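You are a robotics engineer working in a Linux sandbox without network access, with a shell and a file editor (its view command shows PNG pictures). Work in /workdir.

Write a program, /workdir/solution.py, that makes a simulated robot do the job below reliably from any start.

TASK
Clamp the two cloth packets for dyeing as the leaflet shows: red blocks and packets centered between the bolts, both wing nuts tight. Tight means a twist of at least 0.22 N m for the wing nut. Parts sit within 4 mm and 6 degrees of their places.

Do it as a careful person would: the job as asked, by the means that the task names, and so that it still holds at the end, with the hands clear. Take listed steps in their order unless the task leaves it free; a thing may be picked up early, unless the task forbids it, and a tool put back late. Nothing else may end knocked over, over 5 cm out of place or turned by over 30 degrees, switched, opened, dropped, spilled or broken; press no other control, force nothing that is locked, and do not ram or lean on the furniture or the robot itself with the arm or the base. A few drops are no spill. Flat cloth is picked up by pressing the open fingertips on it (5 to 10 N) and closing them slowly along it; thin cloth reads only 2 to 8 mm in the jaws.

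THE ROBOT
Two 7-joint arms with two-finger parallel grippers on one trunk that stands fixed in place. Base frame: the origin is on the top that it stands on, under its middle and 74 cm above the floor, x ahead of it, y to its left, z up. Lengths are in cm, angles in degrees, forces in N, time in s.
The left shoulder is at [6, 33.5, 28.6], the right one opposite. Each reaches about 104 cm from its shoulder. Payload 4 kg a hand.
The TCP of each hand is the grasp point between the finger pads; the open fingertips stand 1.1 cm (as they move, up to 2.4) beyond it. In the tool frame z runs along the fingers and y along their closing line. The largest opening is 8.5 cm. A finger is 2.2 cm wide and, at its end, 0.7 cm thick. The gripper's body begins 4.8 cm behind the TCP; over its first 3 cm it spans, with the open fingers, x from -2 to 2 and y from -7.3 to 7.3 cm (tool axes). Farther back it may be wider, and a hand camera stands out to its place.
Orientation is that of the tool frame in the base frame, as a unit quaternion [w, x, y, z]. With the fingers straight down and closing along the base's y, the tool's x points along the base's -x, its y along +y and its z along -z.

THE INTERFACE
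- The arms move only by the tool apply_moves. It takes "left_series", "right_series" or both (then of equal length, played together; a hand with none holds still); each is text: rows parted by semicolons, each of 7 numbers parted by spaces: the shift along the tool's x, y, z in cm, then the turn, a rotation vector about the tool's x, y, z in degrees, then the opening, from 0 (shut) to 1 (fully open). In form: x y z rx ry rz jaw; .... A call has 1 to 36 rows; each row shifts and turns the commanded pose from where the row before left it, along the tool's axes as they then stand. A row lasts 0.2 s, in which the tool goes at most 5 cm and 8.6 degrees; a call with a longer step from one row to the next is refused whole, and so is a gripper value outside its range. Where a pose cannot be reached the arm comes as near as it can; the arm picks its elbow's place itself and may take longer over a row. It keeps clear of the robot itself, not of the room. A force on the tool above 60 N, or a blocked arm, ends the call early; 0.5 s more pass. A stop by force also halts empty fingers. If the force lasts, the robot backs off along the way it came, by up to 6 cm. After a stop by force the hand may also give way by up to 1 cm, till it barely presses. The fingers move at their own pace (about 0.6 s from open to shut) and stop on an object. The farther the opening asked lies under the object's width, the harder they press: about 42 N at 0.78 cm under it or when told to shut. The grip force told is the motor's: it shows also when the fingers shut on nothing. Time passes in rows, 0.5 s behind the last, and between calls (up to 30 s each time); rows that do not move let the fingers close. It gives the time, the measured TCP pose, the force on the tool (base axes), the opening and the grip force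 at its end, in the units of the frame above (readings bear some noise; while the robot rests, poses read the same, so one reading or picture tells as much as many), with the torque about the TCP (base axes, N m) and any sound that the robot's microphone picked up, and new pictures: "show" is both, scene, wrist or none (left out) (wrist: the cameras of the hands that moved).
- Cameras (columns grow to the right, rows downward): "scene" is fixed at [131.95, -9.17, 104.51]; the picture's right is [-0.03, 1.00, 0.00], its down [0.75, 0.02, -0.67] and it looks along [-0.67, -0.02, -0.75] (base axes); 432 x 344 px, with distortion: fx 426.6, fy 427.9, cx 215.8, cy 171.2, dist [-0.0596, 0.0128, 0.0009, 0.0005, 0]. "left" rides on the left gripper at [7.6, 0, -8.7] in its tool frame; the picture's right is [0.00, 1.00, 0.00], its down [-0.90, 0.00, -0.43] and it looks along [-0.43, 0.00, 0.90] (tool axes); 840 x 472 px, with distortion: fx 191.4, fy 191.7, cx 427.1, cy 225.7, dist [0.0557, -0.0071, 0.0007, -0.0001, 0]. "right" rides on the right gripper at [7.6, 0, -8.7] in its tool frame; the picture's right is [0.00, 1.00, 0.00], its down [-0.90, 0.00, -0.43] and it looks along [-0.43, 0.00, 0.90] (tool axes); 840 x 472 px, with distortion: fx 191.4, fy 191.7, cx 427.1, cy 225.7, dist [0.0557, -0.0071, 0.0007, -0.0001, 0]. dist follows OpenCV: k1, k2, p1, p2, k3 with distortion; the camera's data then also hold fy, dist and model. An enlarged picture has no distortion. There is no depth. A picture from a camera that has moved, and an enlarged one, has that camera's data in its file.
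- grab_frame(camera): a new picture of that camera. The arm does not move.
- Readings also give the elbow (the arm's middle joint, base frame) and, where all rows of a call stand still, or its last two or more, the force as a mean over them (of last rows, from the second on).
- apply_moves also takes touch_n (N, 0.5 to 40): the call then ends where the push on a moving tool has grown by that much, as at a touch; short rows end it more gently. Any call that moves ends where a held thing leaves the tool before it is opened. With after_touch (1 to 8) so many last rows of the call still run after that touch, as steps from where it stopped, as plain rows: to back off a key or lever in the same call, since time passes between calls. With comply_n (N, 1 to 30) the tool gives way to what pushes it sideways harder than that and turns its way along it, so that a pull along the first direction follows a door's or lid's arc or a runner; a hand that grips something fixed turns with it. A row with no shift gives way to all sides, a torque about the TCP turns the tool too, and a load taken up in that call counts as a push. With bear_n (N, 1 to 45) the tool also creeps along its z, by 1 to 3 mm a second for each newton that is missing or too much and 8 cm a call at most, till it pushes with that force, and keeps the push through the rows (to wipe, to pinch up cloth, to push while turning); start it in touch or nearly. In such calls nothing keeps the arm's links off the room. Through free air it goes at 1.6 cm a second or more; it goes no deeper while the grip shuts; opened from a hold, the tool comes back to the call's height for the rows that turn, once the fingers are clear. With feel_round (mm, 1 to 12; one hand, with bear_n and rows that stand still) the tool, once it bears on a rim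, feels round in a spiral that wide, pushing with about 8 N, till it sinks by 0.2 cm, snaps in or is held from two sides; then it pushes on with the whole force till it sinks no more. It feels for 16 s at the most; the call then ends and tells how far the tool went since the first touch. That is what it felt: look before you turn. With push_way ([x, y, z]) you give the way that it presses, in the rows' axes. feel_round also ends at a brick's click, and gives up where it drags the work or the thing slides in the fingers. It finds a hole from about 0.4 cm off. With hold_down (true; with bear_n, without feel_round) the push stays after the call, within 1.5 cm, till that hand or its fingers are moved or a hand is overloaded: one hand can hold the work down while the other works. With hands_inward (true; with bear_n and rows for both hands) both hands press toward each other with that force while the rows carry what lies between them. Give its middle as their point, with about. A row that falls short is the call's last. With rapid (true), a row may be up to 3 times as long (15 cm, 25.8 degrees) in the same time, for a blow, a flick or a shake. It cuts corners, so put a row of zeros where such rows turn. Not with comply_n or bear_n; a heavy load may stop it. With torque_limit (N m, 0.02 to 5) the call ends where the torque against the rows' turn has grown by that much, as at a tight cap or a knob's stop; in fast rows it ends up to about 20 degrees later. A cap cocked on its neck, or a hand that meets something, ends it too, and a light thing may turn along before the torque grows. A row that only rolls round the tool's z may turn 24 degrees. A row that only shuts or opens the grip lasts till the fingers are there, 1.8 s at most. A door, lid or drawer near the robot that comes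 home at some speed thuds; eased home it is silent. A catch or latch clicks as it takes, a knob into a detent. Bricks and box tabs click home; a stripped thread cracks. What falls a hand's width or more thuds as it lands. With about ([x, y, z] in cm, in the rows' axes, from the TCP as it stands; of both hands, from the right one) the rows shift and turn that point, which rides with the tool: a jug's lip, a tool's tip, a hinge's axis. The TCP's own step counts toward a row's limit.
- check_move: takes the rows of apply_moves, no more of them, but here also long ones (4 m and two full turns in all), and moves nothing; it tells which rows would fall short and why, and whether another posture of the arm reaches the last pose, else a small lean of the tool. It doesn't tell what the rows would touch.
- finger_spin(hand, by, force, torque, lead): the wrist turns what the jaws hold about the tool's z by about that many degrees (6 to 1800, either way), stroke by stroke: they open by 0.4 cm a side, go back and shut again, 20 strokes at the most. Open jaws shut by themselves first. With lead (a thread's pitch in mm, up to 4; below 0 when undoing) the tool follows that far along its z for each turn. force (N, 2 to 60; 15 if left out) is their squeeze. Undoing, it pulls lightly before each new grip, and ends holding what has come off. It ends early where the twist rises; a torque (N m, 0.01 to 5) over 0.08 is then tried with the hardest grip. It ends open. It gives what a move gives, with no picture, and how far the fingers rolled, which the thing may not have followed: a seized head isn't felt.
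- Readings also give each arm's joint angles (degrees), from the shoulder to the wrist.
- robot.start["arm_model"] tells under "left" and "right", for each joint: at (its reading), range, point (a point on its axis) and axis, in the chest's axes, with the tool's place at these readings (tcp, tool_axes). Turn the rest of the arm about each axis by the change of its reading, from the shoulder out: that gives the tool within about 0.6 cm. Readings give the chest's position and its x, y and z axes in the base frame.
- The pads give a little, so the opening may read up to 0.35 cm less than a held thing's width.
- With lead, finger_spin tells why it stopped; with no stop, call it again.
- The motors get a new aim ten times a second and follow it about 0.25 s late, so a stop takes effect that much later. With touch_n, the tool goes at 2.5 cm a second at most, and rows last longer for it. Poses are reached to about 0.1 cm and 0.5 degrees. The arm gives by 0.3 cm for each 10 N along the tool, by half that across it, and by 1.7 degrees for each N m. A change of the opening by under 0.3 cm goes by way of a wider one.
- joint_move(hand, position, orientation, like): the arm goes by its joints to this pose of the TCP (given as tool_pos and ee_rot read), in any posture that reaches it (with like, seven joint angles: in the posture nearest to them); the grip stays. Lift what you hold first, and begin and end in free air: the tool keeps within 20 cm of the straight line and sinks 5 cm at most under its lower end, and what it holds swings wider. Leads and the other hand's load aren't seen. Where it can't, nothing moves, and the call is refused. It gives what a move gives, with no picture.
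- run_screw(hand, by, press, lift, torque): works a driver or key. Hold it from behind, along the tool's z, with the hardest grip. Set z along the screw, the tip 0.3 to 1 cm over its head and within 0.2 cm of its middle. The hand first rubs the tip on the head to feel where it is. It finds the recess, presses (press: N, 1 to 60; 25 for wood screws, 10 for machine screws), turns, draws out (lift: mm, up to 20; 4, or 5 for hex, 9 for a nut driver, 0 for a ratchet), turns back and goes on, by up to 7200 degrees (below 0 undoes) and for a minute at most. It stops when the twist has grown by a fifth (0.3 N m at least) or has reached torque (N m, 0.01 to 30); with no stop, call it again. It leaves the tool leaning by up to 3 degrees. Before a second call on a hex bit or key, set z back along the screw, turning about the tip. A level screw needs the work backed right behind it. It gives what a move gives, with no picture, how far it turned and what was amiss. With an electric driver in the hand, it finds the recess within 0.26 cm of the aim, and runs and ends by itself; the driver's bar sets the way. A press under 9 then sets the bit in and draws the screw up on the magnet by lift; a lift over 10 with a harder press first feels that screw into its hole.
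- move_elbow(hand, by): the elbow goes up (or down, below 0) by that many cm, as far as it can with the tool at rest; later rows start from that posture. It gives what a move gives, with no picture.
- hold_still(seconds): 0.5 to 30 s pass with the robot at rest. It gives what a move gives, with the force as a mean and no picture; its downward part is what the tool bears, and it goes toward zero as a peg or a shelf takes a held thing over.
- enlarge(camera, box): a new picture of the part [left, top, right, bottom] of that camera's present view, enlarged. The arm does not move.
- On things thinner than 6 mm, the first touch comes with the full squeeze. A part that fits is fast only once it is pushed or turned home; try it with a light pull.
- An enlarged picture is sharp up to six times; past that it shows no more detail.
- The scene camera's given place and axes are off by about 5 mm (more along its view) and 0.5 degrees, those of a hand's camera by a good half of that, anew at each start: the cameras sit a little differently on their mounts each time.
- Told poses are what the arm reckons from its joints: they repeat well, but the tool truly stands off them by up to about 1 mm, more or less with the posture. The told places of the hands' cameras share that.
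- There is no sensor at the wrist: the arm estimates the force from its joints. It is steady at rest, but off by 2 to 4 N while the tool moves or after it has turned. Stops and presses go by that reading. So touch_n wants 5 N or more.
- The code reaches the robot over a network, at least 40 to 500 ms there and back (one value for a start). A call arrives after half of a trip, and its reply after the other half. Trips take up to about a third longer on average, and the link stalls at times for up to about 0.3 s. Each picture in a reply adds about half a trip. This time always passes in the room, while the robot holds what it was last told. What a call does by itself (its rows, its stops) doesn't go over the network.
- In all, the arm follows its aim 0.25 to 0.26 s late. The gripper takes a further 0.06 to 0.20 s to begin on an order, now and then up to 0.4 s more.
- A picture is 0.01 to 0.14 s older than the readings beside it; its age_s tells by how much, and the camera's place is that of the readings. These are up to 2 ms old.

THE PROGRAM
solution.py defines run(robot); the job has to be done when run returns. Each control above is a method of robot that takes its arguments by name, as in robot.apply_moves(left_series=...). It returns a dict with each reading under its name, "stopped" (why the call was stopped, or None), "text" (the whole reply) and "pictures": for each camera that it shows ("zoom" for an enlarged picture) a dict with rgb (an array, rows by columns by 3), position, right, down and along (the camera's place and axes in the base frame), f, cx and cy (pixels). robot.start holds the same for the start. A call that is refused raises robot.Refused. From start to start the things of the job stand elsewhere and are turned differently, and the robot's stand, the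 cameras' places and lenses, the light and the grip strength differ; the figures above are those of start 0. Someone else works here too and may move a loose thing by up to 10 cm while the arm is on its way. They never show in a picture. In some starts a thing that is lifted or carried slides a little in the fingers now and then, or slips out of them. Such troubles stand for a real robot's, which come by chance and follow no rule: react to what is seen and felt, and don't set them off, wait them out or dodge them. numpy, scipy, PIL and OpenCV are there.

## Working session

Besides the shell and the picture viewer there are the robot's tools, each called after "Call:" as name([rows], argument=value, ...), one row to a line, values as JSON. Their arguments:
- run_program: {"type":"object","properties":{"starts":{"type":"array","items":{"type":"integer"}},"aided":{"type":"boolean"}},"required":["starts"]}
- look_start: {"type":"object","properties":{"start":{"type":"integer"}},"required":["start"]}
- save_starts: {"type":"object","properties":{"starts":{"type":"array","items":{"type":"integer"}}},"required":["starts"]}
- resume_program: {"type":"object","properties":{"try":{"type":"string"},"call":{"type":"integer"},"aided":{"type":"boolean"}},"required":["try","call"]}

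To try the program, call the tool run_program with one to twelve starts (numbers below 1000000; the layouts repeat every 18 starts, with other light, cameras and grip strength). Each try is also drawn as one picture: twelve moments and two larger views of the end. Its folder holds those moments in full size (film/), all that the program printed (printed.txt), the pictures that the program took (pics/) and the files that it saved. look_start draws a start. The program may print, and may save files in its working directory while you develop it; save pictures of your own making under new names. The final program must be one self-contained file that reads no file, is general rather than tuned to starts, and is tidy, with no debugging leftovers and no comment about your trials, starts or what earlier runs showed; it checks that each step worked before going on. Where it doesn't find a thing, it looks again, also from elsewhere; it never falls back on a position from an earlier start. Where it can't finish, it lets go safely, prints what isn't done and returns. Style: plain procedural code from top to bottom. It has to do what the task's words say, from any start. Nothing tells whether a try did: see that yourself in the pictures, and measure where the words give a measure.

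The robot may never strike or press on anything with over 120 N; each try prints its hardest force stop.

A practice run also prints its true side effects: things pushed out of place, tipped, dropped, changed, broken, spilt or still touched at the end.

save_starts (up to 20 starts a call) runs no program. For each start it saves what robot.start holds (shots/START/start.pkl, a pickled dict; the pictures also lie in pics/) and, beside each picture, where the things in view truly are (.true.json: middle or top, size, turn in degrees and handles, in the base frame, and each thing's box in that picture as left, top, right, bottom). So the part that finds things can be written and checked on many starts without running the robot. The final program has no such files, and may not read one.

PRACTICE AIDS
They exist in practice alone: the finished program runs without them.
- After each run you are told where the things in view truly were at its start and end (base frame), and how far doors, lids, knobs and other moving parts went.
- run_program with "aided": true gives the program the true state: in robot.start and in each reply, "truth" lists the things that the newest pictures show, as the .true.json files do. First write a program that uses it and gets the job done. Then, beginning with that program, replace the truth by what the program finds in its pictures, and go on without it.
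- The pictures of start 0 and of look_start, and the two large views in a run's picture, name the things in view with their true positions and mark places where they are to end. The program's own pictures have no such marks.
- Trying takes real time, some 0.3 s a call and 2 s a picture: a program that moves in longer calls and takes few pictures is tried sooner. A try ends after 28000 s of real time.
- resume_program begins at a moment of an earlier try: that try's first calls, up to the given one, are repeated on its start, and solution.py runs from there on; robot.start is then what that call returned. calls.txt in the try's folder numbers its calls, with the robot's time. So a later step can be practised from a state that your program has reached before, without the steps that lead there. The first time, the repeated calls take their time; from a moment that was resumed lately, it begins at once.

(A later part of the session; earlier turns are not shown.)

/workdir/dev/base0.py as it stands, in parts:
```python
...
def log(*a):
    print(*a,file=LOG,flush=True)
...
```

```bash
cd /workdir/runs/014_start11; grep -v ^go log.txt | sed 's/ J7 [-0-9.]*//; s/\[46\.[0-9]*, //; s/, /,/g' | cut -c1-230
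```

```text
turn0 438.5 -8.23,13.84] psi 7 F [-6.8,7.9,18.8] Tz -0.02 w 1.44 40.8  [(9.9,-89.0,1),(11.9,75.0,0),(12.0,-150.0,0),(6.4,91.0,0)] []
turn0 439.6 -8.21,13.82] psi -13 F [-7.2,7.4,21.3] Tz 0.02 w 1.44 41.1  [(9.9,-89.0,0),(11.9,75.0,0),(12.0,-170.0,0),(6.4,91.0,0)] []
turn0 440.7 -8.24,13.81] psi -33 F [-7.3,9.4,21.9] Tz -0.17 w 1.44 41.2  [(9.9,-89.0,0),(12.0,76.0,0),(12.0,169.0,0),(6.5,91.0,0)] []
turn0 441.8 -8.26,13.59] psi -53 F [-3.5,6.3,16.7] Tz -0.06 w 1.44 40.5  [(9.9,-89.0,0),(11.9,76.0,0),(12.0,150.0,0),(6.4,91.0,0)] []
turn0 442.9 -8.28,13.56] psi -73 F [-3.9,7.2,19.0] Tz -0.03 w 1.44 40.7  [(9.9,-89.0,0),(11.9,76.0,0),(12.0,130.0,0),(6.4,91.0,0)] []
turn0 444.0 -8.29,13.54] psi -93 F [-3.4,6.3,21.9] Tz 0.0 w 1.44 40.8  [(9.9,-89.0,0),(11.9,76.0,0),(12.0,110.0,0),(6.4,91.0,0)] []
turn0 445.1 -8.3,13.52] psi -113 F [-3.8,7.0,21.8] Tz -0.02 w 1.44 40.3  [(9.9,-89.0,0),(11.9,76.0,0),(12.0,90.0,0),(6.4,91.0,0)] []
turn0 446.2 -8.3,13.51] psi -133 F [-1.3,5.9,19.2] Tz 0.16 w 1.44 40.4  [(9.9,-89.0,0),(11.9,76.0,0),(12.0,70.0,0),(6.4,91.0,0)] []
turn0 447.3 -8.3,13.48] psi -153 F [-1.5,5.5,19.6] Tz 0.1 w 1.44 41.1  [(9.9,-89.0,0),(11.9,76.0,0),(12.0,50.0,0),(6.4,91.0,0)] []
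turn1 453.3 -8.39,13.36] psi 8 F [-2.0,3.1,21.0] Tz 0.03 w 1.44 40.3  [(9.9,-88.0,0),(11.9,77.0,0),(12.0,31.0,0),(6.4,92.0,0)] []
turn1 454.4 -8.38,13.35] psi -12 F [-2.1,2.9,18.8] Tz 0.07 w 1.44 40.8  [(9.9,-88.0,0),(11.9,77.0,0),(12.0,11.0,0),(6.4,92.0,0)] []
turn1 455.5 -8.38,13.34] psi -32 F [-2.1,3.9,20.3] Tz 0.15 w 1.44 41.0  [(9.9,-88.0,0),(11.9,77.0,0),(12.0,-9.0,0),(6.4,92.0,0)] []
turn1 456.6 -8.38,13.33] psi -52 F [-1.9,3.9,19.5] Tz 0.26 w 1.44 40.5  [(9.9,-88.0,0),(11.9,77.0,0),(12.0,-29.0,0),(6.4,92.0,0)] []
turn1 457.6 -8.38,13.32] psi -72 F [-0.7,2.9,21.5] Tz 0.18 w 1.44 40.8  [(9.9,-88.0,0),(11.9,77.0,0),(12.0,-49.0,0),(6.4,92.0,0)] []
turn1 458.7 -8.39,13.32] psi -92 F [1.9,4.4,19.3] Tz 0.27 w 1.44 40.9  [(9.9,-88.0,0),(11.9,77.0,0),(11.9,-68.0,0),(6.4,91.0,0)] []
turn1 459.8 -8.38,13.31] psi -112 F [2.2,2.3,20.8] Tz 0.28 w 1.44 40.8  [(9.9,-88.0,0),(11.9,76.0,0),(11.9,-88.0,0),(6.4,91.0,0)] []
turn1 460.9 -8.39,13.3] psi -132 F [1.1,1.2,20.3] Tz 0.58 w 1.48 40.9  [(9.9,-88.0,0),(11.9,76.0,0),(11.9,-106.0,0),(6.4,91.0,0)] []
open 465.5 -8.34,13.28] psi -132 F [3.8,-0.8,2.1] Tz 0.01 w 2.56 0.1  [(9.9,-89.0,0),(11.9,76.0,0),(11.9,-107.0,0),(6.4,91.0,0)] []
held [0.47,0.38,0.33] free [0.07,0.03,0.03]
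turn0 479.8 7.52,13.54] psi 35 F [-4.5,4.6,18.3] Tz 0.63 w 1.52 41.0  [(9.9,-89.0,0),(11.9,60.0,0),(11.9,-107.0,0),(6.4,91.0,0)] []
open 484.4 7.53,13.52] psi 34 F [0.9,-0.5,-0.8] Tz -0.04 w 2.56 0.1  [(9.9,-89.0,0),(11.9,59.0,0),(11.9,-107.0,0),(6.4,91.0,0)] []
held [0.55,0.48,0.44] free [-0.05,-0.07,-0.08]
turn0 495.3 -8.35,13.56] psi 31 F [-4.8,5.1,19.2] Tz 0.4 w 1.48 41.0  [(9.9,-93.0,0),(11.9,54.0,0),(11.9,-124.0,0),(6.4,87.0,0)] []
turn0 496.4 -8.3,13.47] psi 11 F [-3.8,4.7,16.2] Tz 0.73 w 1.52 40.8  [(9.9,-101.0,0),(11.9,46.0,0),(11.9,-142.0,0),(6.4,78.0,0)] []
turn0 497.5 -8.92,13.41] psi -8 F [0.0,-3.8,19.9] Tz 0.86 w 1.59 40.6  [(9.9,-120.0,0),(11.9,28.0,0),(11.9,-160.0,0),(6.4,60.0,0)] []
turn0 498.6 -8.91,13.3] psi -28 F [-0.2,-2.9,18.7] Tz 0.87 w 1.64 40.7  [(9.9,-139.0,0),(11.9,9.0,0),(11.9,-179.0,0),(6.4,41.0,0)] []
turn0 499.7 -8.89,13.3] psi -48 F [-0.7,-2.4,18.2] Tz 0.9 w 1.59 41.1  [(9.9,-159.0,0),(11.9,-12.0,0),(11.9,160.0,0),(6.4,20.0,0)] []
turn0 500.8 -9.02,13.3] psi -68 F [-0.8,-2.1,21.8] Tz 1.0 w 1.59 40.9  [(9.9,-179.0,0),(11.9,-31.0,0),(11.9,140.0,0),(6.4,1.0,0)] []
turn0 501.8 -9.03,13.3] psi -88 F [-2.7,-2.9,20.3] Tz 1.07 w 1.59 40.4  [(9.9,160.0,0),(11.9,-52.0,0),(11.9,120.0,0),(6.4,-20.0,0)] []
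turn0 502.9 -8.97,13.29] psi -108 F [0.2,-2.5,20.2] Tz 1.26 w 1.56 41.0  [(9.9,141.0,0),(11.9,-72.0,0),(11.9,100.0,0),(6.4,-40.0,0)] []
turn0 504.0 -8.92,13.29] psi -129 F [1.7,-2.7,19.8] Tz 0.71 w 1.56 41.5  [(9.9,119.0,0),(11.9,-93.0,0),(11.9,79.0,0),(6.4,-61.0,0)] []
open 508.6 -8.91,13.28] psi -129 F [3.2,-1.6,1.7] Tz 0.09 w 2.6 0.0  [(9.9,119.0,0),(11.9,-94.0,0),(11.9,79.0,0),(6.4,-61.0,0)] []
held [0.7,0.68,0.69] free [0.11,0.1,0.13]
```

Call:
save_starts(starts=[200,201,202,203,204,205,206,207,208,209,210,211,212,213,214,215,216,217,218,219])

```text
shots/200: start.pkl, pics/000_scene.true.json, pics/000_right.true.json, pics/000_left.true.json
shots/201: start.pkl, pics/000_scene.true.json, pics/000_right.true.json, pics/000_left.true.json
shots/202: start.pkl, pics/000_scene.true.json, pics/000_right.true.json, pics/000_left.true.json
shots/203: start.pkl, pics/000_scene.true.json, pics/000_right.true.json, pics/000_left.true.json
shots/204: start.pkl, pics/000_scene.true.json, pics/000_right.true.json, pics/000_left.true.json
shots/205: start.pkl, pics/000_scene.true.json, pics/000_right.true.json, pics/000_left.true.json
shots/206: start.pkl, pics/000_scene.true.json, pics/000_right.true.json, pics/000_left.true.json
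shots/207: start.pkl, pics/000_scene.true.json, pics/000_right.true.json, pics/000_left.true.json
shots/208: start.pkl, pics/000_scene.true.json, pics/000_right.true.json, pics/000_left.true.json
shots/209: start.pkl, pics/000_scene.true.json, pics/000_right.true.json, pics/000_left.true.json
shots/210: start.pkl, pics/000_scene.true.json, pics/000_right.true.json, pics/000_left.true.json
shots/211: start.pkl, pics/000_scene.true.json, pics/000_right.true.json, pics/000_left.true.json
shots/212: start.pkl, pics/000_scene.true.json, pics/000_right.true.json, pics/000_left.true.json
shots/213: start.pkl, pics/000_scene.true.json, pics/000_right.true.json, pics/000_left.true.json
shots/214: start.pkl, pics/000_scene.true.json, pics/000_right.true.json, pics/000_left.true.json
shots/215: start.pkl, pics/000_scene.true.json, pics/000_right.true.json, pics/000_left.true.json
shots/216: start.pkl, pics/000_scene.true.json, pics/000_right.true.json, pics/000_left.true.json
shots/217: start.pkl, pics/000_scene.true.json, pics/000_right.true.json, pics/000_left.true.json
shots/218: start.pkl, pics/000_scene.true.json, pics/000_right.true.json, pics/000_left.true.json
shots/219: start.pkl, pics/000_scene.true.json, pics/000_right.true.json, pics/000_left.true.json
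```

```bash
cd /workdir; cat > t4.py <<'E'
import pickle,json,glob,numpy as np,cv2
from PIL import Image,ImageDraw
def proj(p,P):
    d=np.asarray(P)-p['position']; z=d@p['along']
    x=(d@p['right'])/z;y=(d@p['down'])/z
    k1,k2,p1,p2,k3=p['dist'];r2=x*x+y*y;g=1+k1*r2+k2*r2*r2
    return np.stack([p['cx']+p['f']*x*g,p['cy']+p['fy']*y*g],-1)
D={}
for sd in glob.glob('shots/*'):
    d=pickle.load(open(sd+'/start.pkl','rb'))
    for c,p in d['pictures'].items():
        T=json.load(open(f'{sd}/pics/000_{c}.true.json'))['things']
        if c=='scene':
            for t in T:
                if t.get('tilt',0)>0: print(sd,t)
        im=cv2.blur(p['rgb'].astype('f4'),(3,3))
        B=[t for t in json.load(open(f'{sd}/pics/000_scene.true.json'))['things'] if t['name']=='project board'][0]
        a=np.radians(B['yaw']);R=np.array([[np.cos(a),-np.sin(a),0],[np.sin(a),np.cos(a),0],[0,0,1]])
        def col(P):
            uv=np.round(proj(p,np.atleast_2d(P))).astype(int);ok=(uv[:,0]>0)&(uv[:,0]<im.shape[1])&(uv[:,1]>0)&(uv[:,1]<im.shape[0])
            return im[uv[ok,1],uv[ok,0]]
        g=np.array([[x,y,.1] for x in range(-40,41,3) for y in range(-15,16,3)])@R.T+B['centre']
        m=col(g);m=m[m[:,2]>m[:,0]*1.1];mat=np.median(m,0)
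        f=lambda v:np.array([np.log((v[0]+4)/(v[1]+4)),np.log((v[1]+4)/(v[2]+4)),np.log(v.mean()+4)])
        D.setdefault('mat',[]).append(f(mat));D.setdefault('matraw',[]).append(mat)
        for v in m[::5]: D.setdefault('matvar',[]).append(f(v)-f(mat))
        for v in col(np.array([[x,19,-1] for x in(-38,38)])@R.T+B['centre']): D.setdefault('table',[]).append(f(v)-f(mat))
        for v in col(np.array([[x,-40,-1] for x in(-20,0,20)])@R.T+B['centre']):
            if v.max()>50:D.setdefault('floor',[]).append(f(v)-f(mat))
        for t in T:
            if t['name'] not in('resist block','cloth packet','clamp bar','clamp base'): continue
            P=np.array([*t['centre'][:2],t['foot_top_z'][1]]);n=t['name']
            if n=='clamp base': P=P+R@[5,0,-8.5]
            if n=='cloth packet': n+='W' if (R.T@(P-B['centre']))[1]>5 else 'Y'
            v=col(P)
            if len(v) and v.max()>60: D.setdefault(n,[]).append(f(v[0])-f(mat))
for k,v in D.items(): print(k,len(v),np.percentile(v,[1,5,50,95,99],axis=0).T.round(2).tolist())
E
python3 t4.py
```

```text
shots/8 {'name': 'clamp bar', 'centre': [72.6, 3.7, 1.7], 'size': [20.4, 4.0, 1.6], 'yaw': -91.0, 'tilt': 27, 'foot_top_z': [0.0, 3.4], 'box': [236, 142, 265, 206]}
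shots/202 {'name': 'clamp bar', 'centre': [72.8, -15.3, 1.6], 'size': [20.4, 4.0, 1.6], 'yaw': 91.0, 'tilt': 24, 'foot_top_z': [0.0, 3.3], 'box': [149, 175, 180, 224]}
shots/206 {'name': 'clamp bar', 'centre': [72.6, 3.7, 1.7], 'size': [20.4, 4.0, 1.6], 'yaw': -91.0, 'tilt': 27, 'foot_top_z': [0.0, 3.4], 'box': [172, 218, 241, 293]}
shots/4 {'name': 'clamp bar', 'centre': [72.8, -15.3, 1.6], 'size': [20.4, 4.0, 1.6], 'yaw': 91.0, 'tilt': 24, 'foot_top_z': [0.0, 3.3], 'box': [149, 166, 186, 218]}
mat 114 [[-0.22, -0.2, -0.15, -0.11, -0.07], [-0.27, -0.25, -0.2, -0.15, -0.14], [4.62, 4.66, 4.84, 4.99, 5.04]]
matraw 114 [[79.36, 83.52, 99.67, 121.33, 125.82], [94.58, 98.13, 119.56, 138.97, 147.52], [115.66, 121.07, 147.61, 165.33, 181.47]]
matvar 4866 [[-0.02, -0.02, 0.0, 0.07, 0.14], [-0.02, -0.02, 0.0, 0.04, 0.09], [-0.54, -0.32, 0.0, 0.09, 0.13]]
table 187 [[-0.0, 0.19, 0.24, 0.25, 0.27], [-0.0, 0.2, 0.24, 0.26, 0.28], [-0.91, 0.06, 0.39, 0.48, 0.5]]
floor 284 [[0.11, 0.12, 0.32, 0.38, 0.41], [0.18, 0.19, 0.39, 0.45, 0.47], [-0.96, -0.73, -0.27, -0.06, 0.02]]
resist block 220 [[0.4, 0.96, 1.08, 1.14, 1.16], [0.06, 0.35, 0.43, 0.47, 0.48], [-0.43, -0.33, -0.2, -0.05, -0.03]]
cloth packetW 106 [[0.21, 0.22, 0.25, 0.27, 0.27], [0.23, 0.24, 0.26, 0.28, 0.29], [0.13, 0.2, 0.47, 0.58, 0.62]]
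cloth packetY 110 [[0.32, 0.32, 0.36, 0.38, 0.38], [0.68, 0.72, 0.87, 0.99, 1.0], [-0.05, -0.02, 0.19, 0.28, 0.33]]
clamp bar 98 [[0.26, 0.39, 0.44, 0.48, 0.48], [0.26, 0.41, 0.51, 0.59, 0.6], [-0.45, -0.13, 0.25, 0.36, 0.39]]
clamp base 114 [[0.34, 0.38, 0.43, 0.46, 0.46], [0.4, 0.42, 0.5, 0.55, 0.57], [0.16, 0.19, 0.3, 0.37, 0.42]]
```

```bash
cd /workdir && ls && ls dev runs && cat dev/base0.py && cat t3.py
```

```text
c11.npy
dev
lst.py
mont.py
pics
runs
shots
solution.py
start0
t1.py
t2.py
t3.py
t4.py
view
dev:
base0.py
e1.py
e2.py
e3.py
e4.py
e5.py
e6.py
e7.py
e8.py
e9.py

runs:
002_start5
003_start0
003_start1
003_start10
003_start118
003_start12
003_start13
003_start16
003_start3
003_start34
003_start41
003_start7
003_start9
004_start11
005_start11
006_start11
007_start11
008_start11
009_start11
010_start11
011_start11
012_start11
013_start11
014_start11
import numpy as np, pickle, cv2
from scipy.spatial.transform import Rotation as Rot, Slerp
from PIL import Image
S={}
LOG=open('log.txt','w')
def log(*a):
    print(*a,file=LOG,flush=True)
def quat(q): return Rot.from_quat([q[1],q[2],q[3],q[0]]).as_matrix()
def down(psi):
    c,s=np.cos(np.radians(psi)),np.sin(np.radians(psi))
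    return np.array([[c,s,0],[s,-c,0],[0,0,-1.]])
def note(r):
    S['r']=r
    if r.get('truth'): S['truth']=r['truth']
    return r
def pose(h): return np.array(S['r'][h+'_tool_pos']),quat(S['r'][h+'_ee_rot'])
def init(robot):
    S['robot']=robot;note(robot.start)
    for c in('scene','left','right'):
        if c not in robot.start['pictures']: robot.start['pictures'][c]=robot.grab_frame(camera=c)['pictures'][c]
    for h in('left','right'):
        S[h]=dict(zip('pR',pose(h)));S[h]['jaw']=min(1,S['r'][h+'_grip_width']/8.5)
def heading(R): return np.degrees(np.arctan2(R[1,0],R[0,0]))
def wrap(a): return (a+180)%360-180
def outward(h,p): return np.degrees(np.arctan2(p[1]-(33.5 if h=='left' else -33.5),p[0]-6))
def rows_to(h,p0,R0,p,R,jaw,step=4.5,ang=8):
    a0=wrap(heading(R0)-outward(h,p0));a1=wrap(heading(R)-outward(h,p))
    d=a1-a0+wrap(outward(h,p)-outward(h,p0))
    L0=down(heading(R0)).T@R0;L1=down(heading(R)).T@R
    lv=Rot.from_matrix(L0.T@L1).as_rotvec()
    n=max(1,int(np.ceil(max(np.linalg.norm(p-p0)/step,(abs(d)+np.degrees(np.linalg.norm(lv)))/ang))))
    out=[];pp,RR=p0,R0
    for k in range(1,n+1):
        t=k/n;pn=p0+(p-p0)*t;Rn=down(heading(R0)+d*t)@L0@Rot.from_rotvec(lv*t).as_matrix()
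        out.append(list(RR.T@(pn-pp))+list(np.degrees(Rot.from_matrix(RR.T@Rn).as_rotvec()))+[jaw]);pp,RR=pn,Rn
    return out
def fmt(rows): return ';'.join(' '.join('%.4f'%v for v in r) for r in rows)
def go(h,p=None,R=None,jaw=None,step=4.5,ang=8,still=0,**kw):
    a=S[h];p=a['p'] if p is None else np.array(p,float);R=a['R'] if R is None else R;jaw=a['jaw'] if jaw is None else jaw
    rows=rows_to(h,a['p'],a['R'],p,R,jaw,step,ang)+[[0]*6+[jaw]]*still
    for i in range(0,len(rows),36):
        r=note(S['robot'].apply_moves(**{h+'_series':fmt(rows[i:i+36])},**kw))
        if r['stopped']: break
    mp,mR=pose(h)
    log('go',h,p.round(2),'->',mp,'dR',np.degrees(Rot.from_matrix(R.T@mR).as_rotvec()).round(2),'F',r[h+'_force'],'T',r[h+'_wrist_torque'],'w',r[h+'_grip_width'],r[h+'_gripper_force'],'J7',r[h+'_joint angles'][6],'t',r['t'],r['stopped'])
    a['jaw']=jaw
    if r['stopped'] or 'bear_n' in kw or 'comply_n' in kw: a['p'],a['R']=mp,mR;log(r['text'])
    else: a['p'],a['R']=p,R
    return r
def proj(p,P):
    d=np.asarray(P)-p['position']; z=d@p['along']
    x=(d@p['right'])/z;y=(d@p['down'])/z
    if 'dist' in p:
        k1,k2,p1,p2,k3=p['dist'];r2=x*x+y*y;g=1+k1*r2+k2*r2*r2+k3*r2**3
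        x,y=x*g+2*p1*x*y+p2*(r2+2*x*x),y*g+p1*(r2+2*y*y)+2*p2*x*y
    return np.stack([p['cx']+p['f']*x,p['cy']+p.get('fy',p['f'])*y],-1)
def save(name,p,h=None):
    Image.fromarray(p['rgb']).save(name+'.png')
    p=dict(p)
    if h: p['tool']=pose(h);p['width']=S['r'][h+'_grip_width']
    pickle.dump(p,open(name+'.pkl','wb'))
def snap(cam,name):
    r=S['robot'].grab_frame(camera=cam)
    if r.get('truth'): S['truth']=r['truth']
    p=r['pictures'][cam];save(name,p,cam if cam!='scene' else None);return p
def zoom(cam,box,name):
    r=S['robot'].enlarge(camera=cam,box=[int(round(b)) for b in box]);p=r['pictures']['zoom'];save(name,p,cam if cam!='scene' else None);log(name,r['text'],p['f'],p['cx'],p['cy'],p['rgb'].shape);return p
def zoom_at(cam,P,half,name):
    if cam=='scene': c=proj(S['robot'].start['pictures']['scene'],P);hw,hh=half*1.25,half
    else:
        p0=S['robot'].start['pictures'][cam];t0=np.array(S['robot'].start[cam+'_tool_pos']);R0=quat(S['robot'].start[cam+'_ee_rot'])
        t,R=pose(cam);c=proj(p0,t0+R0@(R.T@(np.array(P)-t)));hw,hh=half*1.78,half
    W,H=(432,344) if cam=='scene' else (840,472)
    c=np.clip(c,[hw,hh],[W-hw,H-hh])
    return zoom(cam,[c[0]-hw,c[1]-hh,c[0]+hw,c[1]+hh],name)
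def things(name): return [t for t in S['truth'] if t['name']==name]
from t2 import *
def votes(img,r,sig=1.2):
    g=cv2.GaussianBlur(img.astype('f4'),(0,0),sig)
    gx=cv2.Sobel(g,-1,1,0)/8;gy=cv2.Sobel(g,-1,0,1)/8
    a,b,c=(gx*gx).sum(2),(gx*gy).sum(2),(gy*gy).sum(2);n=a+c+8
    k=int(r+4);X,Y=np.meshgrid(np.arange(-k,k+1.),np.arange(-k,k+1.));rr=np.hypot(X,Y)+1e-9
    w=np.exp(-.5*((rr-r)/1.)**2);w/=w.sum()
    return cv2.filter2D((a-c)/n,-1,w*(X*X-Y*Y)/rr**2)+cv2.filter2D(2*b/n,-1,w*2*X*Y/rr**2)
def circ(p,C,r,half,c=np.zeros(6),ridge=False,band=None):
    res=r/25;o=ortho(p,C,half,res,c);v=votes(o,25);j,i=np.unravel_index(v.argmax(),v.shape)
    q=np.array([C[0]-half+i*res,C[1]-half+j*res,r])
    th=np.linspace(0,2*np.pi,72,endpoint=False);N=np.stack([np.cos(th),np.sin(th)],1)
    for it in range(2):
        s=np.linspace(-1,1,41)*(band or r*.15)
        P=q[:2]+N[:,None]*(q[2]+s)[None,:,None];uv=proj(p,np.dstack([P,np.full(P.shape[:2],C[2])]),c).astype('f4')
        f=cv2.remap(p['rgb'].astype('f4'),uv[...,0],uv[...,1],cv2.INTER_CUBIC)
        g=-gaussian_filter1d(f[...,0],4,axis=1) if ridge else np.linalg.norm(gaussian_filter1d(f,2,axis=1,order=1),axis=2)
        E=P[np.arange(72),g.argmax(1)]
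        o=least_squares(lambda q:np.linalg.norm(E-q[:2],axis=1)-q[2],q,loss='cauchy',f_scale=r*.01);q=o.x
    return q,v.max(),np.median(abs(o.fun))
if __name__=='__main__':
    obs=[]
    for n in ['cal0','cal1','cal2','cal3','bolt_top','bolt_obl']:
        p=L(n)
        for k,(C,r,half) in enumerate((([46.5,0,3.1],2.45,4),([46.5,8,11.8],.31,1.3),([46.5,-8,11.8],.31,1.3))):
            if n[0]=='b' and k!=1: continue
            q,v,m=circ(p,C,r,half,ridge=k==0);print(n,k,q.round(3),v.round(2),m.round(4))
            if v>.5: obs.append((p,k,proj(p,[q[0],q[1],C[2]]),C[2]))
    def res(x):
        c=x[:6];a=x[8];u=np.array([np.cos(a),np.sin(a),0]);C=np.array([x[6],x[7],3.1])
        P=[C,C+u*x[9]+[0,0,x[10]],C-u*x[9]+[0,0,x[10]]]
        return np.concatenate([(proj(p,P[k],c)-uv)/p['f']*np.linalg.norm(P[k]-p['position']) for p,k,uv,z in obs])
    o=least_squares(res,np.r_[np.zeros(6),46.5,0,np.pi/2,8,8.7]);print(o.x.round(4),np.degrees(o.x[[3,4,5,8]]),o.fun.round(3))
    c=o.x[:6];np.save('c11.npy',c)
    for n in('washer_top','washer_obl'):
        for r in(1.2,.44): print(n,circ(L(n),[58.5,20,2.1],r,2,c))
    for n in('nut_top','nut_obl'):
        for z in (2.1,2.2,2.3): print(n,z,circ(L(n),[58.5,28,z],.43,1.2,c))
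    a=np.radians(-63);print(circ(L('hole_top'),[62.2+8*np.cos(a),1.3+8*np.sin(a),2.7],.5,1.5,c))
    ims=[ortho(L('cal%d'%k),[46.5,0,3.1],12.5,.05,c) for k in(0,2)]
    for i in ims: i[30::440,::4]=255;i[::4,160]=255;i[::4,340]=255
    ims+=[ortho(L('nut_top'),[58.5,28,3.2],2.5,.01,c)]
    mont.mont(ims,3)
```

```bash
cd /workdir && cat t2.py mont.py t4.py lst.py; for i in 5 6 8 9; do echo "=== e$i"; cat dev/e$i.py; done
```

```text
import pickle,numpy as np,cv2
from scipy.spatial.transform import Rotation as Rot
from scipy.optimize import least_squares
from scipy.ndimage import map_coordinates,gaussian_filter1d
import mont
def proj(p,P,c=np.zeros(6)):
    A=np.array([p['right'],p['down'],p['along']])
    d=(np.asarray(P)-p['position'])@A.T
    d=(d-c[:3])@Rot.from_rotvec(c[3:]).as_matrix()
    return np.stack([p['cx']+p['f']*d[...,0]/d[...,2],p['cy']+p['f']*d[...,1]/d[...,2]],-1)
def ortho(p,C,half,res,c=np.zeros(6)):
    g=np.arange(-half,half,res);X,Y=np.meshgrid(g,g)
    uv=proj(p,np.stack([C[0]+X,C[1]+Y,C[2]+0*X],-1),c).astype('f4')
    return cv2.remap(p['rgb'],uv[...,0],uv[...,1],cv2.INTER_CUBIC)
L=lambda n:pickle.load(open(f'runs/005_start11/{n}.pkl','rb'))
if __name__=='__main__':
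    ims=[]
    for k in range(4):
        p=L('cal%d'%k)
        ims+=[ortho(p,[46.5,0,3.1],4,.04),ortho(p,[46.5,8,11.8],1,.01),ortho(p,[46.5,-8,11.8],1,.01)]
    ims+=[ortho(L('bolt_top'),[46.5,8,11.8],1,.01),ortho(L('bolt_obl'),[46.5,8,11.8],1,.01),ortho(L('washer_top'),[58.5,20,2.1],2,.02),ortho(L('washer_obl'),[58.5,20,2.1],2,.02),ortho(L('nut_top'),[58.5,28,2.2],2,.02),ortho(L('nut_obl'),[58.5,28,2.2],2,.02)]
    a=np.radians(-63);ims+=[ortho(L('hole_top'),[62.2+8*np.cos(a),1.3+8*np.sin(a),2.7],2,.02)]
    for i in ims: i[100,::4]=255;i[::4,100]=255
    mont.mont(ims,6)
import sys,glob,numpy as np
from PIL import Image,ImageDraw
def mont(files,cols,out='/workdir/view/a.png',scale=1,label=True):
    a=[Image.open(f).convert('RGB') if isinstance(f,str) else Image.fromarray(f) for f in files]
    a=[i.resize((int(i.width*scale),int(i.height*scale)),Image.LANCZOS) if scale!=1 else i for i in a]
    w=max(i.width for i in a);h=max(i.height for i in a);rows=-(-len(a)//cols)
    M=Image.new('RGB',(w*cols,h*rows));D=ImageDraw.Draw(M)
    for k,i in enumerate(a):
        M.paste(i,(k%cols*w,k//cols*h))
        if label and isinstance(files[k],str): D.text((k%cols*w+2,k//cols*h+2),files[k].replace('runs/','')[-40:],fill=(255,255,0))
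    M.save(out)
if __name__=='__main__':
    mont(sys.argv[3:],int(sys.argv[1]),scale=float(sys.argv[2]))
import pickle,json,glob,numpy as np,cv2
from PIL import Image,ImageDraw
def proj(p,P):
    d=np.asarray(P)-p['position']; z=d@p['along']
    x=(d@p['right'])/z;y=(d@p['down'])/z
    k1,k2,p1,p2,k3=p['dist'];r2=x*x+y*y;g=1+k1*r2+k2*r2*r2
    return np.stack([p['cx']+p['f']*x*g,p['cy']+p['fy']*y*g],-1)
D={}
for sd in glob.glob('shots/*'):
    d=pickle.load(open(sd+'/start.pkl','rb'))
    for c,p in d['pictures'].items():
        T=json.load(open(f'{sd}/pics/000_{c}.true.json'))['things']
        if c=='scene':
            for t in T:
                if t.get('tilt',0)>0: print(sd,t)
        im=cv2.blur(p['rgb'].astype('f4'),(3,3))
        B=[t for t in json.load(open(f'{sd}/pics/000_scene.true.json'))['things'] if t['name']=='project board'][0]
        a=np.radians(B['yaw']);R=np.array([[np.cos(a),-np.sin(a),0],[np.sin(a),np.cos(a),0],[0,0,1]])
        def col(P):
            uv=np.round(proj(p,np.atleast_2d(P))).astype(int);ok=(uv[:,0]>0)&(uv[:,0]<im.shape[1])&(uv[:,1]>0)&(uv[:,1]<im.shape[0])
            return im[uv[ok,1],uv[ok,0]]
        g=np.array([[x,y,.1] for x in range(-40,41,3) for y in range(-15,16,3)])@R.T+B['centre']
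        m=col(g);m=m[m[:,2]>m[:,0]*1.1];mat=np.median(m,0)
        f=lambda v:np.array([np.log((v[0]+4)/(v[1]+4)),np.log((v[1]+4)/(v[2]+4)),np.log(v.mean()+4)])
        D.setdefault('mat',[]).append(f(mat));D.setdefault('matraw',[]).append(mat)
        for v in m[::5]: D.setdefault('matvar',[]).append(f(v)-f(mat))
        for v in col(np.array([[x,19,-1] for x in(-38,38)])@R.T+B['centre']): D.setdefault('table',[]).append(f(v)-f(mat))
        for v in col(np.array([[x,-40,-1] for x in(-20,0,20)])@R.T+B['centre']):
            if v.max()>50:D.setdefault('floor',[]).append(f(v)-f(mat))
        for t in T:
            if t['name'] not in('resist block','cloth packet','clamp bar','clamp base'): continue
            P=np.array([*t['centre'][:2],t['foot_top_z'][1]]);n=t['name']
            if n=='clamp base': P=P+R@[5,0,-8.5]
            if n=='cloth packet': n+='W' if (R.T@(P-B['centre']))[1]>5 else 'Y'
            v=col(P)
            if len(v) and v.max()>60: D.setdefault(n,[]).append(f(v[0])-f(mat))
for k,v in D.items(): print(k,len(v),np.percentile(v,[1,5,50,95,99],axis=0).T.round(2).tolist())
import json,pickle,numpy as np
for i in range(18):
    th={}
    T=json.load(open(f'shots/{i}/pics/000_scene.true.json'))['things']
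    d=pickle.load(open(f'shots/{i}/start.pkl','rb'))
    B=[t for t in T if t['name']=='project board'][0]
    a=np.radians(B['yaw']);R=np.array([[np.cos(a),np.sin(a)],[-np.sin(a),np.cos(a)]])
    print('---',i,'board',B['centre'],B['yaw'],B['size'],'L',d['left_tool_pos'],d['left_ee_rot'],'R',d['right_tool_pos'],d['right_ee_rot'],'chest',d['chest position'], 'sh',d['arm_model']['left']['point'][1],d['arm_model']['right']['point'][1])
    for t in sorted(T,key=lambda t:t['name']):
        if t is B: continue
        l=R@(np.array(t['centre'][:2])-B['centre'][:2])
        print('   ',t['name'].ljust(14),t['centre'],'loc',l.round(1),'yaw',t['yaw'],'rel',(t['yaw']-B['yaw']+180)%360-180,t['size'],t['foot_top_z'])
=== e5
def brief(tag,r,h='left'):
    note(r);log(tag,r['t'],r[h+'_tool_pos'],'psi',round(heading(pose(h)[1])),'F',r[h+'_force'],'T',r[h+'_wrist_torque'],'w',r[h+'_grip_width'],r[h+'_gripper_force'],'J7',r[h+'_joint angles'][6],r['stopped'],[k for k in r if not k.startswith(('left','right','chest')) and k not in('t','text','stopped','pictures','truth')],[(t['centre'],t['yaw'],t['tilt']) for t in r.get('truth',[]) if t['name'] in('wing nut','clamp bar') and t['centre'][2]>5], [l for l in r['text'].split('\n') if not l.startswith(('left_','right','chest','t:','left joints'))])
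def run(robot):
    init(robot);h='left';j=.7/8.5
    for k in range(4):
        brief('turn',robot.apply_moves(left_series=fmt([[0,0,0,0,0,15,j]]*3),bear_n=4,show='wrist'))
    for k in range(4):
        brief('spin',robot.finger_spin(hand=h,by=180,force=20,torque=.3,lead=1.25))
        zoom(h,[360,225,500,305],'sp%d'%k)
        brief('look',robot.hold_still(seconds=.5))
=== e6
exec(open('/workdir/dev/e5.py').read().split('def run')[0]) if False else None
def brief(tag,r,h='left'):
    note(r);log(tag,r['t'],r[h+'_tool_pos'],'psi',round(heading(pose(h)[1])),'F',r[h+'_force'],'Tz',r[h+'_wrist_torque'][2],'w',r[h+'_grip_width'],r[h+'_gripper_force'],'J7',r[h+'_joint angles'][6],(r['stopped'] or '')[:70],[(t['centre'][2],t['yaw'],t['tilt']) for t in r.get('truth',[]) if t['name'] in('wing nut','clamp bar') and t['centre'][2]>5], [l for l in r['text'].split('\n') if not l.startswith(('left_','right','chest','t:','left joints','stopped'))])
    return r
def tip(w): return 2.42-5.7+np.sqrt(5.7**2-(w/2-.55)**2)
def precise(h,p,R):
    go(h,p,R)
    for k in range(4):
        e=np.array(p)-pose(h)[0]
        if np.abs(e[:2]).max()<.035: break
        go(h,S[h]['p']+e*[.8,.8,0])
def strokes(robot,n,lim=.3):
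    o=5.4/8.5
    for k in range(n):
        r=robot.apply_moves(left_series=fmt([[0]*6+[o]]+[[0,0,0,0,0,-22.5,o]]*8+[[0]*6+[o]]+[[0]*6+[0]]))
        r=brief('turn',robot.apply_moves(left_series=fmt([[0,0,.0625/12,0,0,15,0]]*12),torque_limit=lim,show='wrist' if k%4==3 else 'none'))
        if r['stopped']: break
def run(robot):
    init(robot);h='left';off=np.array([-.08,-.05,0]);c=np.array([46.5,0,0])+off
    robot.apply_moves(left_series=fmt([[0]*6+[.64]]))
    note(robot.hold_still(seconds=.5));S[h].update(p=pose(h)[0],R=down(heading(pose(h)[1])),jaw=.64)
    precise(h,[c[0],8+c[1],14.4],down(0));precise(h,[c[0],8+c[1],14.4],down(-180+1e-3)) if False else None
    robot.apply_moves(left_series=fmt([[0]*6+[0]]))
    brief('turn',robot.apply_moves(left_series=fmt([[0,0,.0625/12,0,0,15,0]]*12),torque_limit=.3))
    strokes(robot,9)
    robot.apply_moves(left_series=fmt([[0]*6+[.64]]+[[0,0,-2,0,0,0,.64]]*2))
    note(robot.hold_still(seconds=.5));S[h].update(p=pose(h)[0],R=down(heading(pose(h)[1])),jaw=.64)
    n=np.array([50.5,28,0])+off
    go(h,n+[0,0,17],down(-50),jaw=3.1/8.5);precise(h,n+[0,0,6.5],down(-50));go(h,S[h]['p']*[1,1,0]+[0,0,1.45+tip(1.6)],step=1.5);go(h,jaw=0,still=5)
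    go(h,S[h]['p']*[1,1,0]+[0,0,17]);b=c-[0,8,0]
    go(h,b+[0,0,17],down(45));precise(h,b+[0,0,15],down(45));go(h,S[h]['p']-[0,0,1.2],step=.08,touch_n=6)
    brief('first',robot.apply_moves(left_series=fmt([[0,0,0,0,0,15,0]]*12),bear_n=4,show='wrist'))
    strokes(robot,22)
    for k in range(3):
        brief('more',robot.apply_moves(left_series=fmt([[0,0,0,0,0,3,0]]*3),show='wrist'))
    zoom(h,[360,225,500,305],'end')
=== e8
exec(open('/workdir/dev/e5.py').read().split('def run')[0]) if False else None
def brief(tag,r,h='left'):
    note(r);log(tag,r['t'],r[h+'_tool_pos'],'psi',round(heading(pose(h)[1])),'F',r[h+'_force'],'Tz',r[h+'_wrist_torque'][2],'w',r[h+'_grip_width'],r[h+'_gripper_force'],'J7',r[h+'_joint angles'][6],(r['stopped'] or '')[:70],[(t['centre'][2],t['yaw'],t['tilt']) for t in r.get('truth',[]) if t['name'] in('wing nut','clamp bar') and t['centre'][2]>5], [l for l in r['text'].split('\n') if not l.startswith(('left_','right','chest','t:','left joints','stopped'))])
    return r
def tip(w): return 2.42-5.7+np.sqrt(5.7**2-(w/2-.55)**2)
def precise(h,p,R):
    go(h,p,R)
    for k in range(4):
        e=np.array(p)-pose(h)[0]
        if np.abs(e[:2]).max()<.035: break
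        go(h,S[h]['p']+e*[.8,.8,0])

def run(robot):
    init(robot);h='left';o=.64
    robot.apply_moves(left_series=fmt([[0]*6+[o]]+[[0,0,-2,0,0,0,o]]*2))
    Tz=lambda r:r['left_wrist_torque'][2]
    log('rest',[Tz(robot.hold_still(seconds=.5)) for k in range(10)])
    log('rest3',[Tz(robot.hold_still(seconds=3)) for k in range(6)])
    for sg in(-1,1):
        L=[]
        for k in range(12):
            r=robot.apply_moves(left_series=fmt([[0,0,0,0,0,15*sg,o]]))
            L.append((Tz(r),Tz(robot.hold_still(seconds=.5)),Tz(robot.hold_still(seconds=2))))
        log('free',sg,L,np.mean(L,0),np.std(L,0))
    for lim in(.1,.15,.2,.3):
        for st in (15,4):
            robot.apply_moves(left_series=fmt([[0,0,0,0,0,-20,o]]*6+[[0,0,0,0,0,10,o]]*2))
            p0=heading(quat(robot.hold_still(seconds=.5)['left_ee_rot']))
            r=robot.apply_moves(left_series=fmt([[0,0,0,0,0,st,o]]*int(100/st)),torque_limit=lim)
            log('lim',lim,st,round(wrap(p0-heading(quat(r['left_ee_rot'])))),r['stopped'])
            d=wrap(heading(quat(r['left_ee_rot']))+128)
            robot.apply_moves(left_series=fmt([[0,0,0,0,0,d/6,o]]*6))
    r=robot.apply_moves(left_series=fmt([[0,0,.004,0,0,0,o]]*30));log('z',r['left_tool_pos'])
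    r=robot.apply_moves(left_series=fmt([[0,0,.004,0,0,0,o]]*36));log('z',r['left_tool_pos'])
    r=robot.apply_moves(left_series=fmt([[0,0,.006,0,0,0,o]]*36));log('z',r['left_tool_pos'])
    r=robot.apply_moves(left_series=fmt([[0,0,.006,0,0,0,o]]*36));log('z',r['left_tool_pos'])
=== e9
exec(open('/workdir/dev/e5.py').read().split('def run')[0]) if False else None
def brief(tag,r,h='left'):
    note(r);log(tag,r['t'],r[h+'_tool_pos'],'psi',round(heading(pose(h)[1])),'F',r[h+'_force'],'Tz',r[h+'_wrist_torque'][2],'w',r[h+'_grip_width'],r[h+'_gripper_force'],'J7',r[h+'_joint angles'][6],(r['stopped'] or '')[:70],[(t['centre'][2],t['yaw'],t['tilt']) for t in r.get('truth',[]) if t['name'] in('wing nut','clamp bar','clamp base') and t['centre'][2]>5], [l for l in r['text'].split('\n') if not l.startswith(('left_','right','chest','t:','left joints','stopped'))])
    return r
def tip(w): return 2.42-5.7+np.sqrt(5.7**2-(w/2-.55)**2)
def precise(h,p,R):
    go(h,p,R)
    for k in range(4):
        e=np.array(p)-pose(h)[0]
        if np.abs(e[:2]).max()<.035: break
        go(h,S[h]['p']+e*[.8,.8,0])

def tighten(robot,top,nmax):
    o=.64;Tz=lambda r:r['left_wrist_torque'][2];back=0
    for s in range(nmax):
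        robot.apply_moves(left_series=fmt(([[0]*6+[o]]+[[0,0,0,0,0,-22.5,o]]*8 if s else [])+[[0]*6+[0]]))
        for k in range(9):
            r=brief('turn%d'%s,robot.apply_moves(left_series=fmt([[0,0,0,0,0,10,0]]*2),bear_n=20))
            if Tz(r)>top: break
        if Tz(r)>top: break
    a=[Tz(robot.hold_still(seconds=.5)) for k in range(3)]
    brief('open',robot.apply_moves(left_series=fmt([[0]*6+[.3]])))
    b=[Tz(robot.hold_still(seconds=.5)) for k in range(3)]
    log('held',a,'free',b)
def visit(robot,k):
    h='left'
    r=note(robot.apply_moves(left_series=fmt([[0]*6+[.64]]+[[0,0,-2,0,0,0,.64]]*2)))
    S[h].update(p=pose(h)[0],R=down(heading(pose(h)[1])),jaw=.64)
    n=sorted(things('wing nut'),key=lambda t:t['centre'][1])[k];c=np.array(n['centre'])+[-.08,-.05,0];psi=(n['yaw']-23+60)%180-60
    go(h,[c[0],c[1],17.5],down(psi));go(h,[c[0],c[1],c[2]-1.05+.4+2.41],step=2)
def run(robot):
    init(robot);h='left';o=.64
    robot.apply_moves(left_series=fmt([[0]*6+[o]]+[[0,0,-.55,0,0,0,o]]))
    robot.apply_moves(left_series=fmt([[0]*6+[o]]+[[0,0,0,0,0,-22.5,o]]*8+[[0]*6+[o]]+[[0]*6+[0]]+[[0,0,0,0,0,22.5,0]]*8))
    visit(robot,0);tighten(robot,.55,6)
    visit(robot,1);tighten(robot,.55,2)
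    visit(robot,0);tighten(robot,1.5,1)
```

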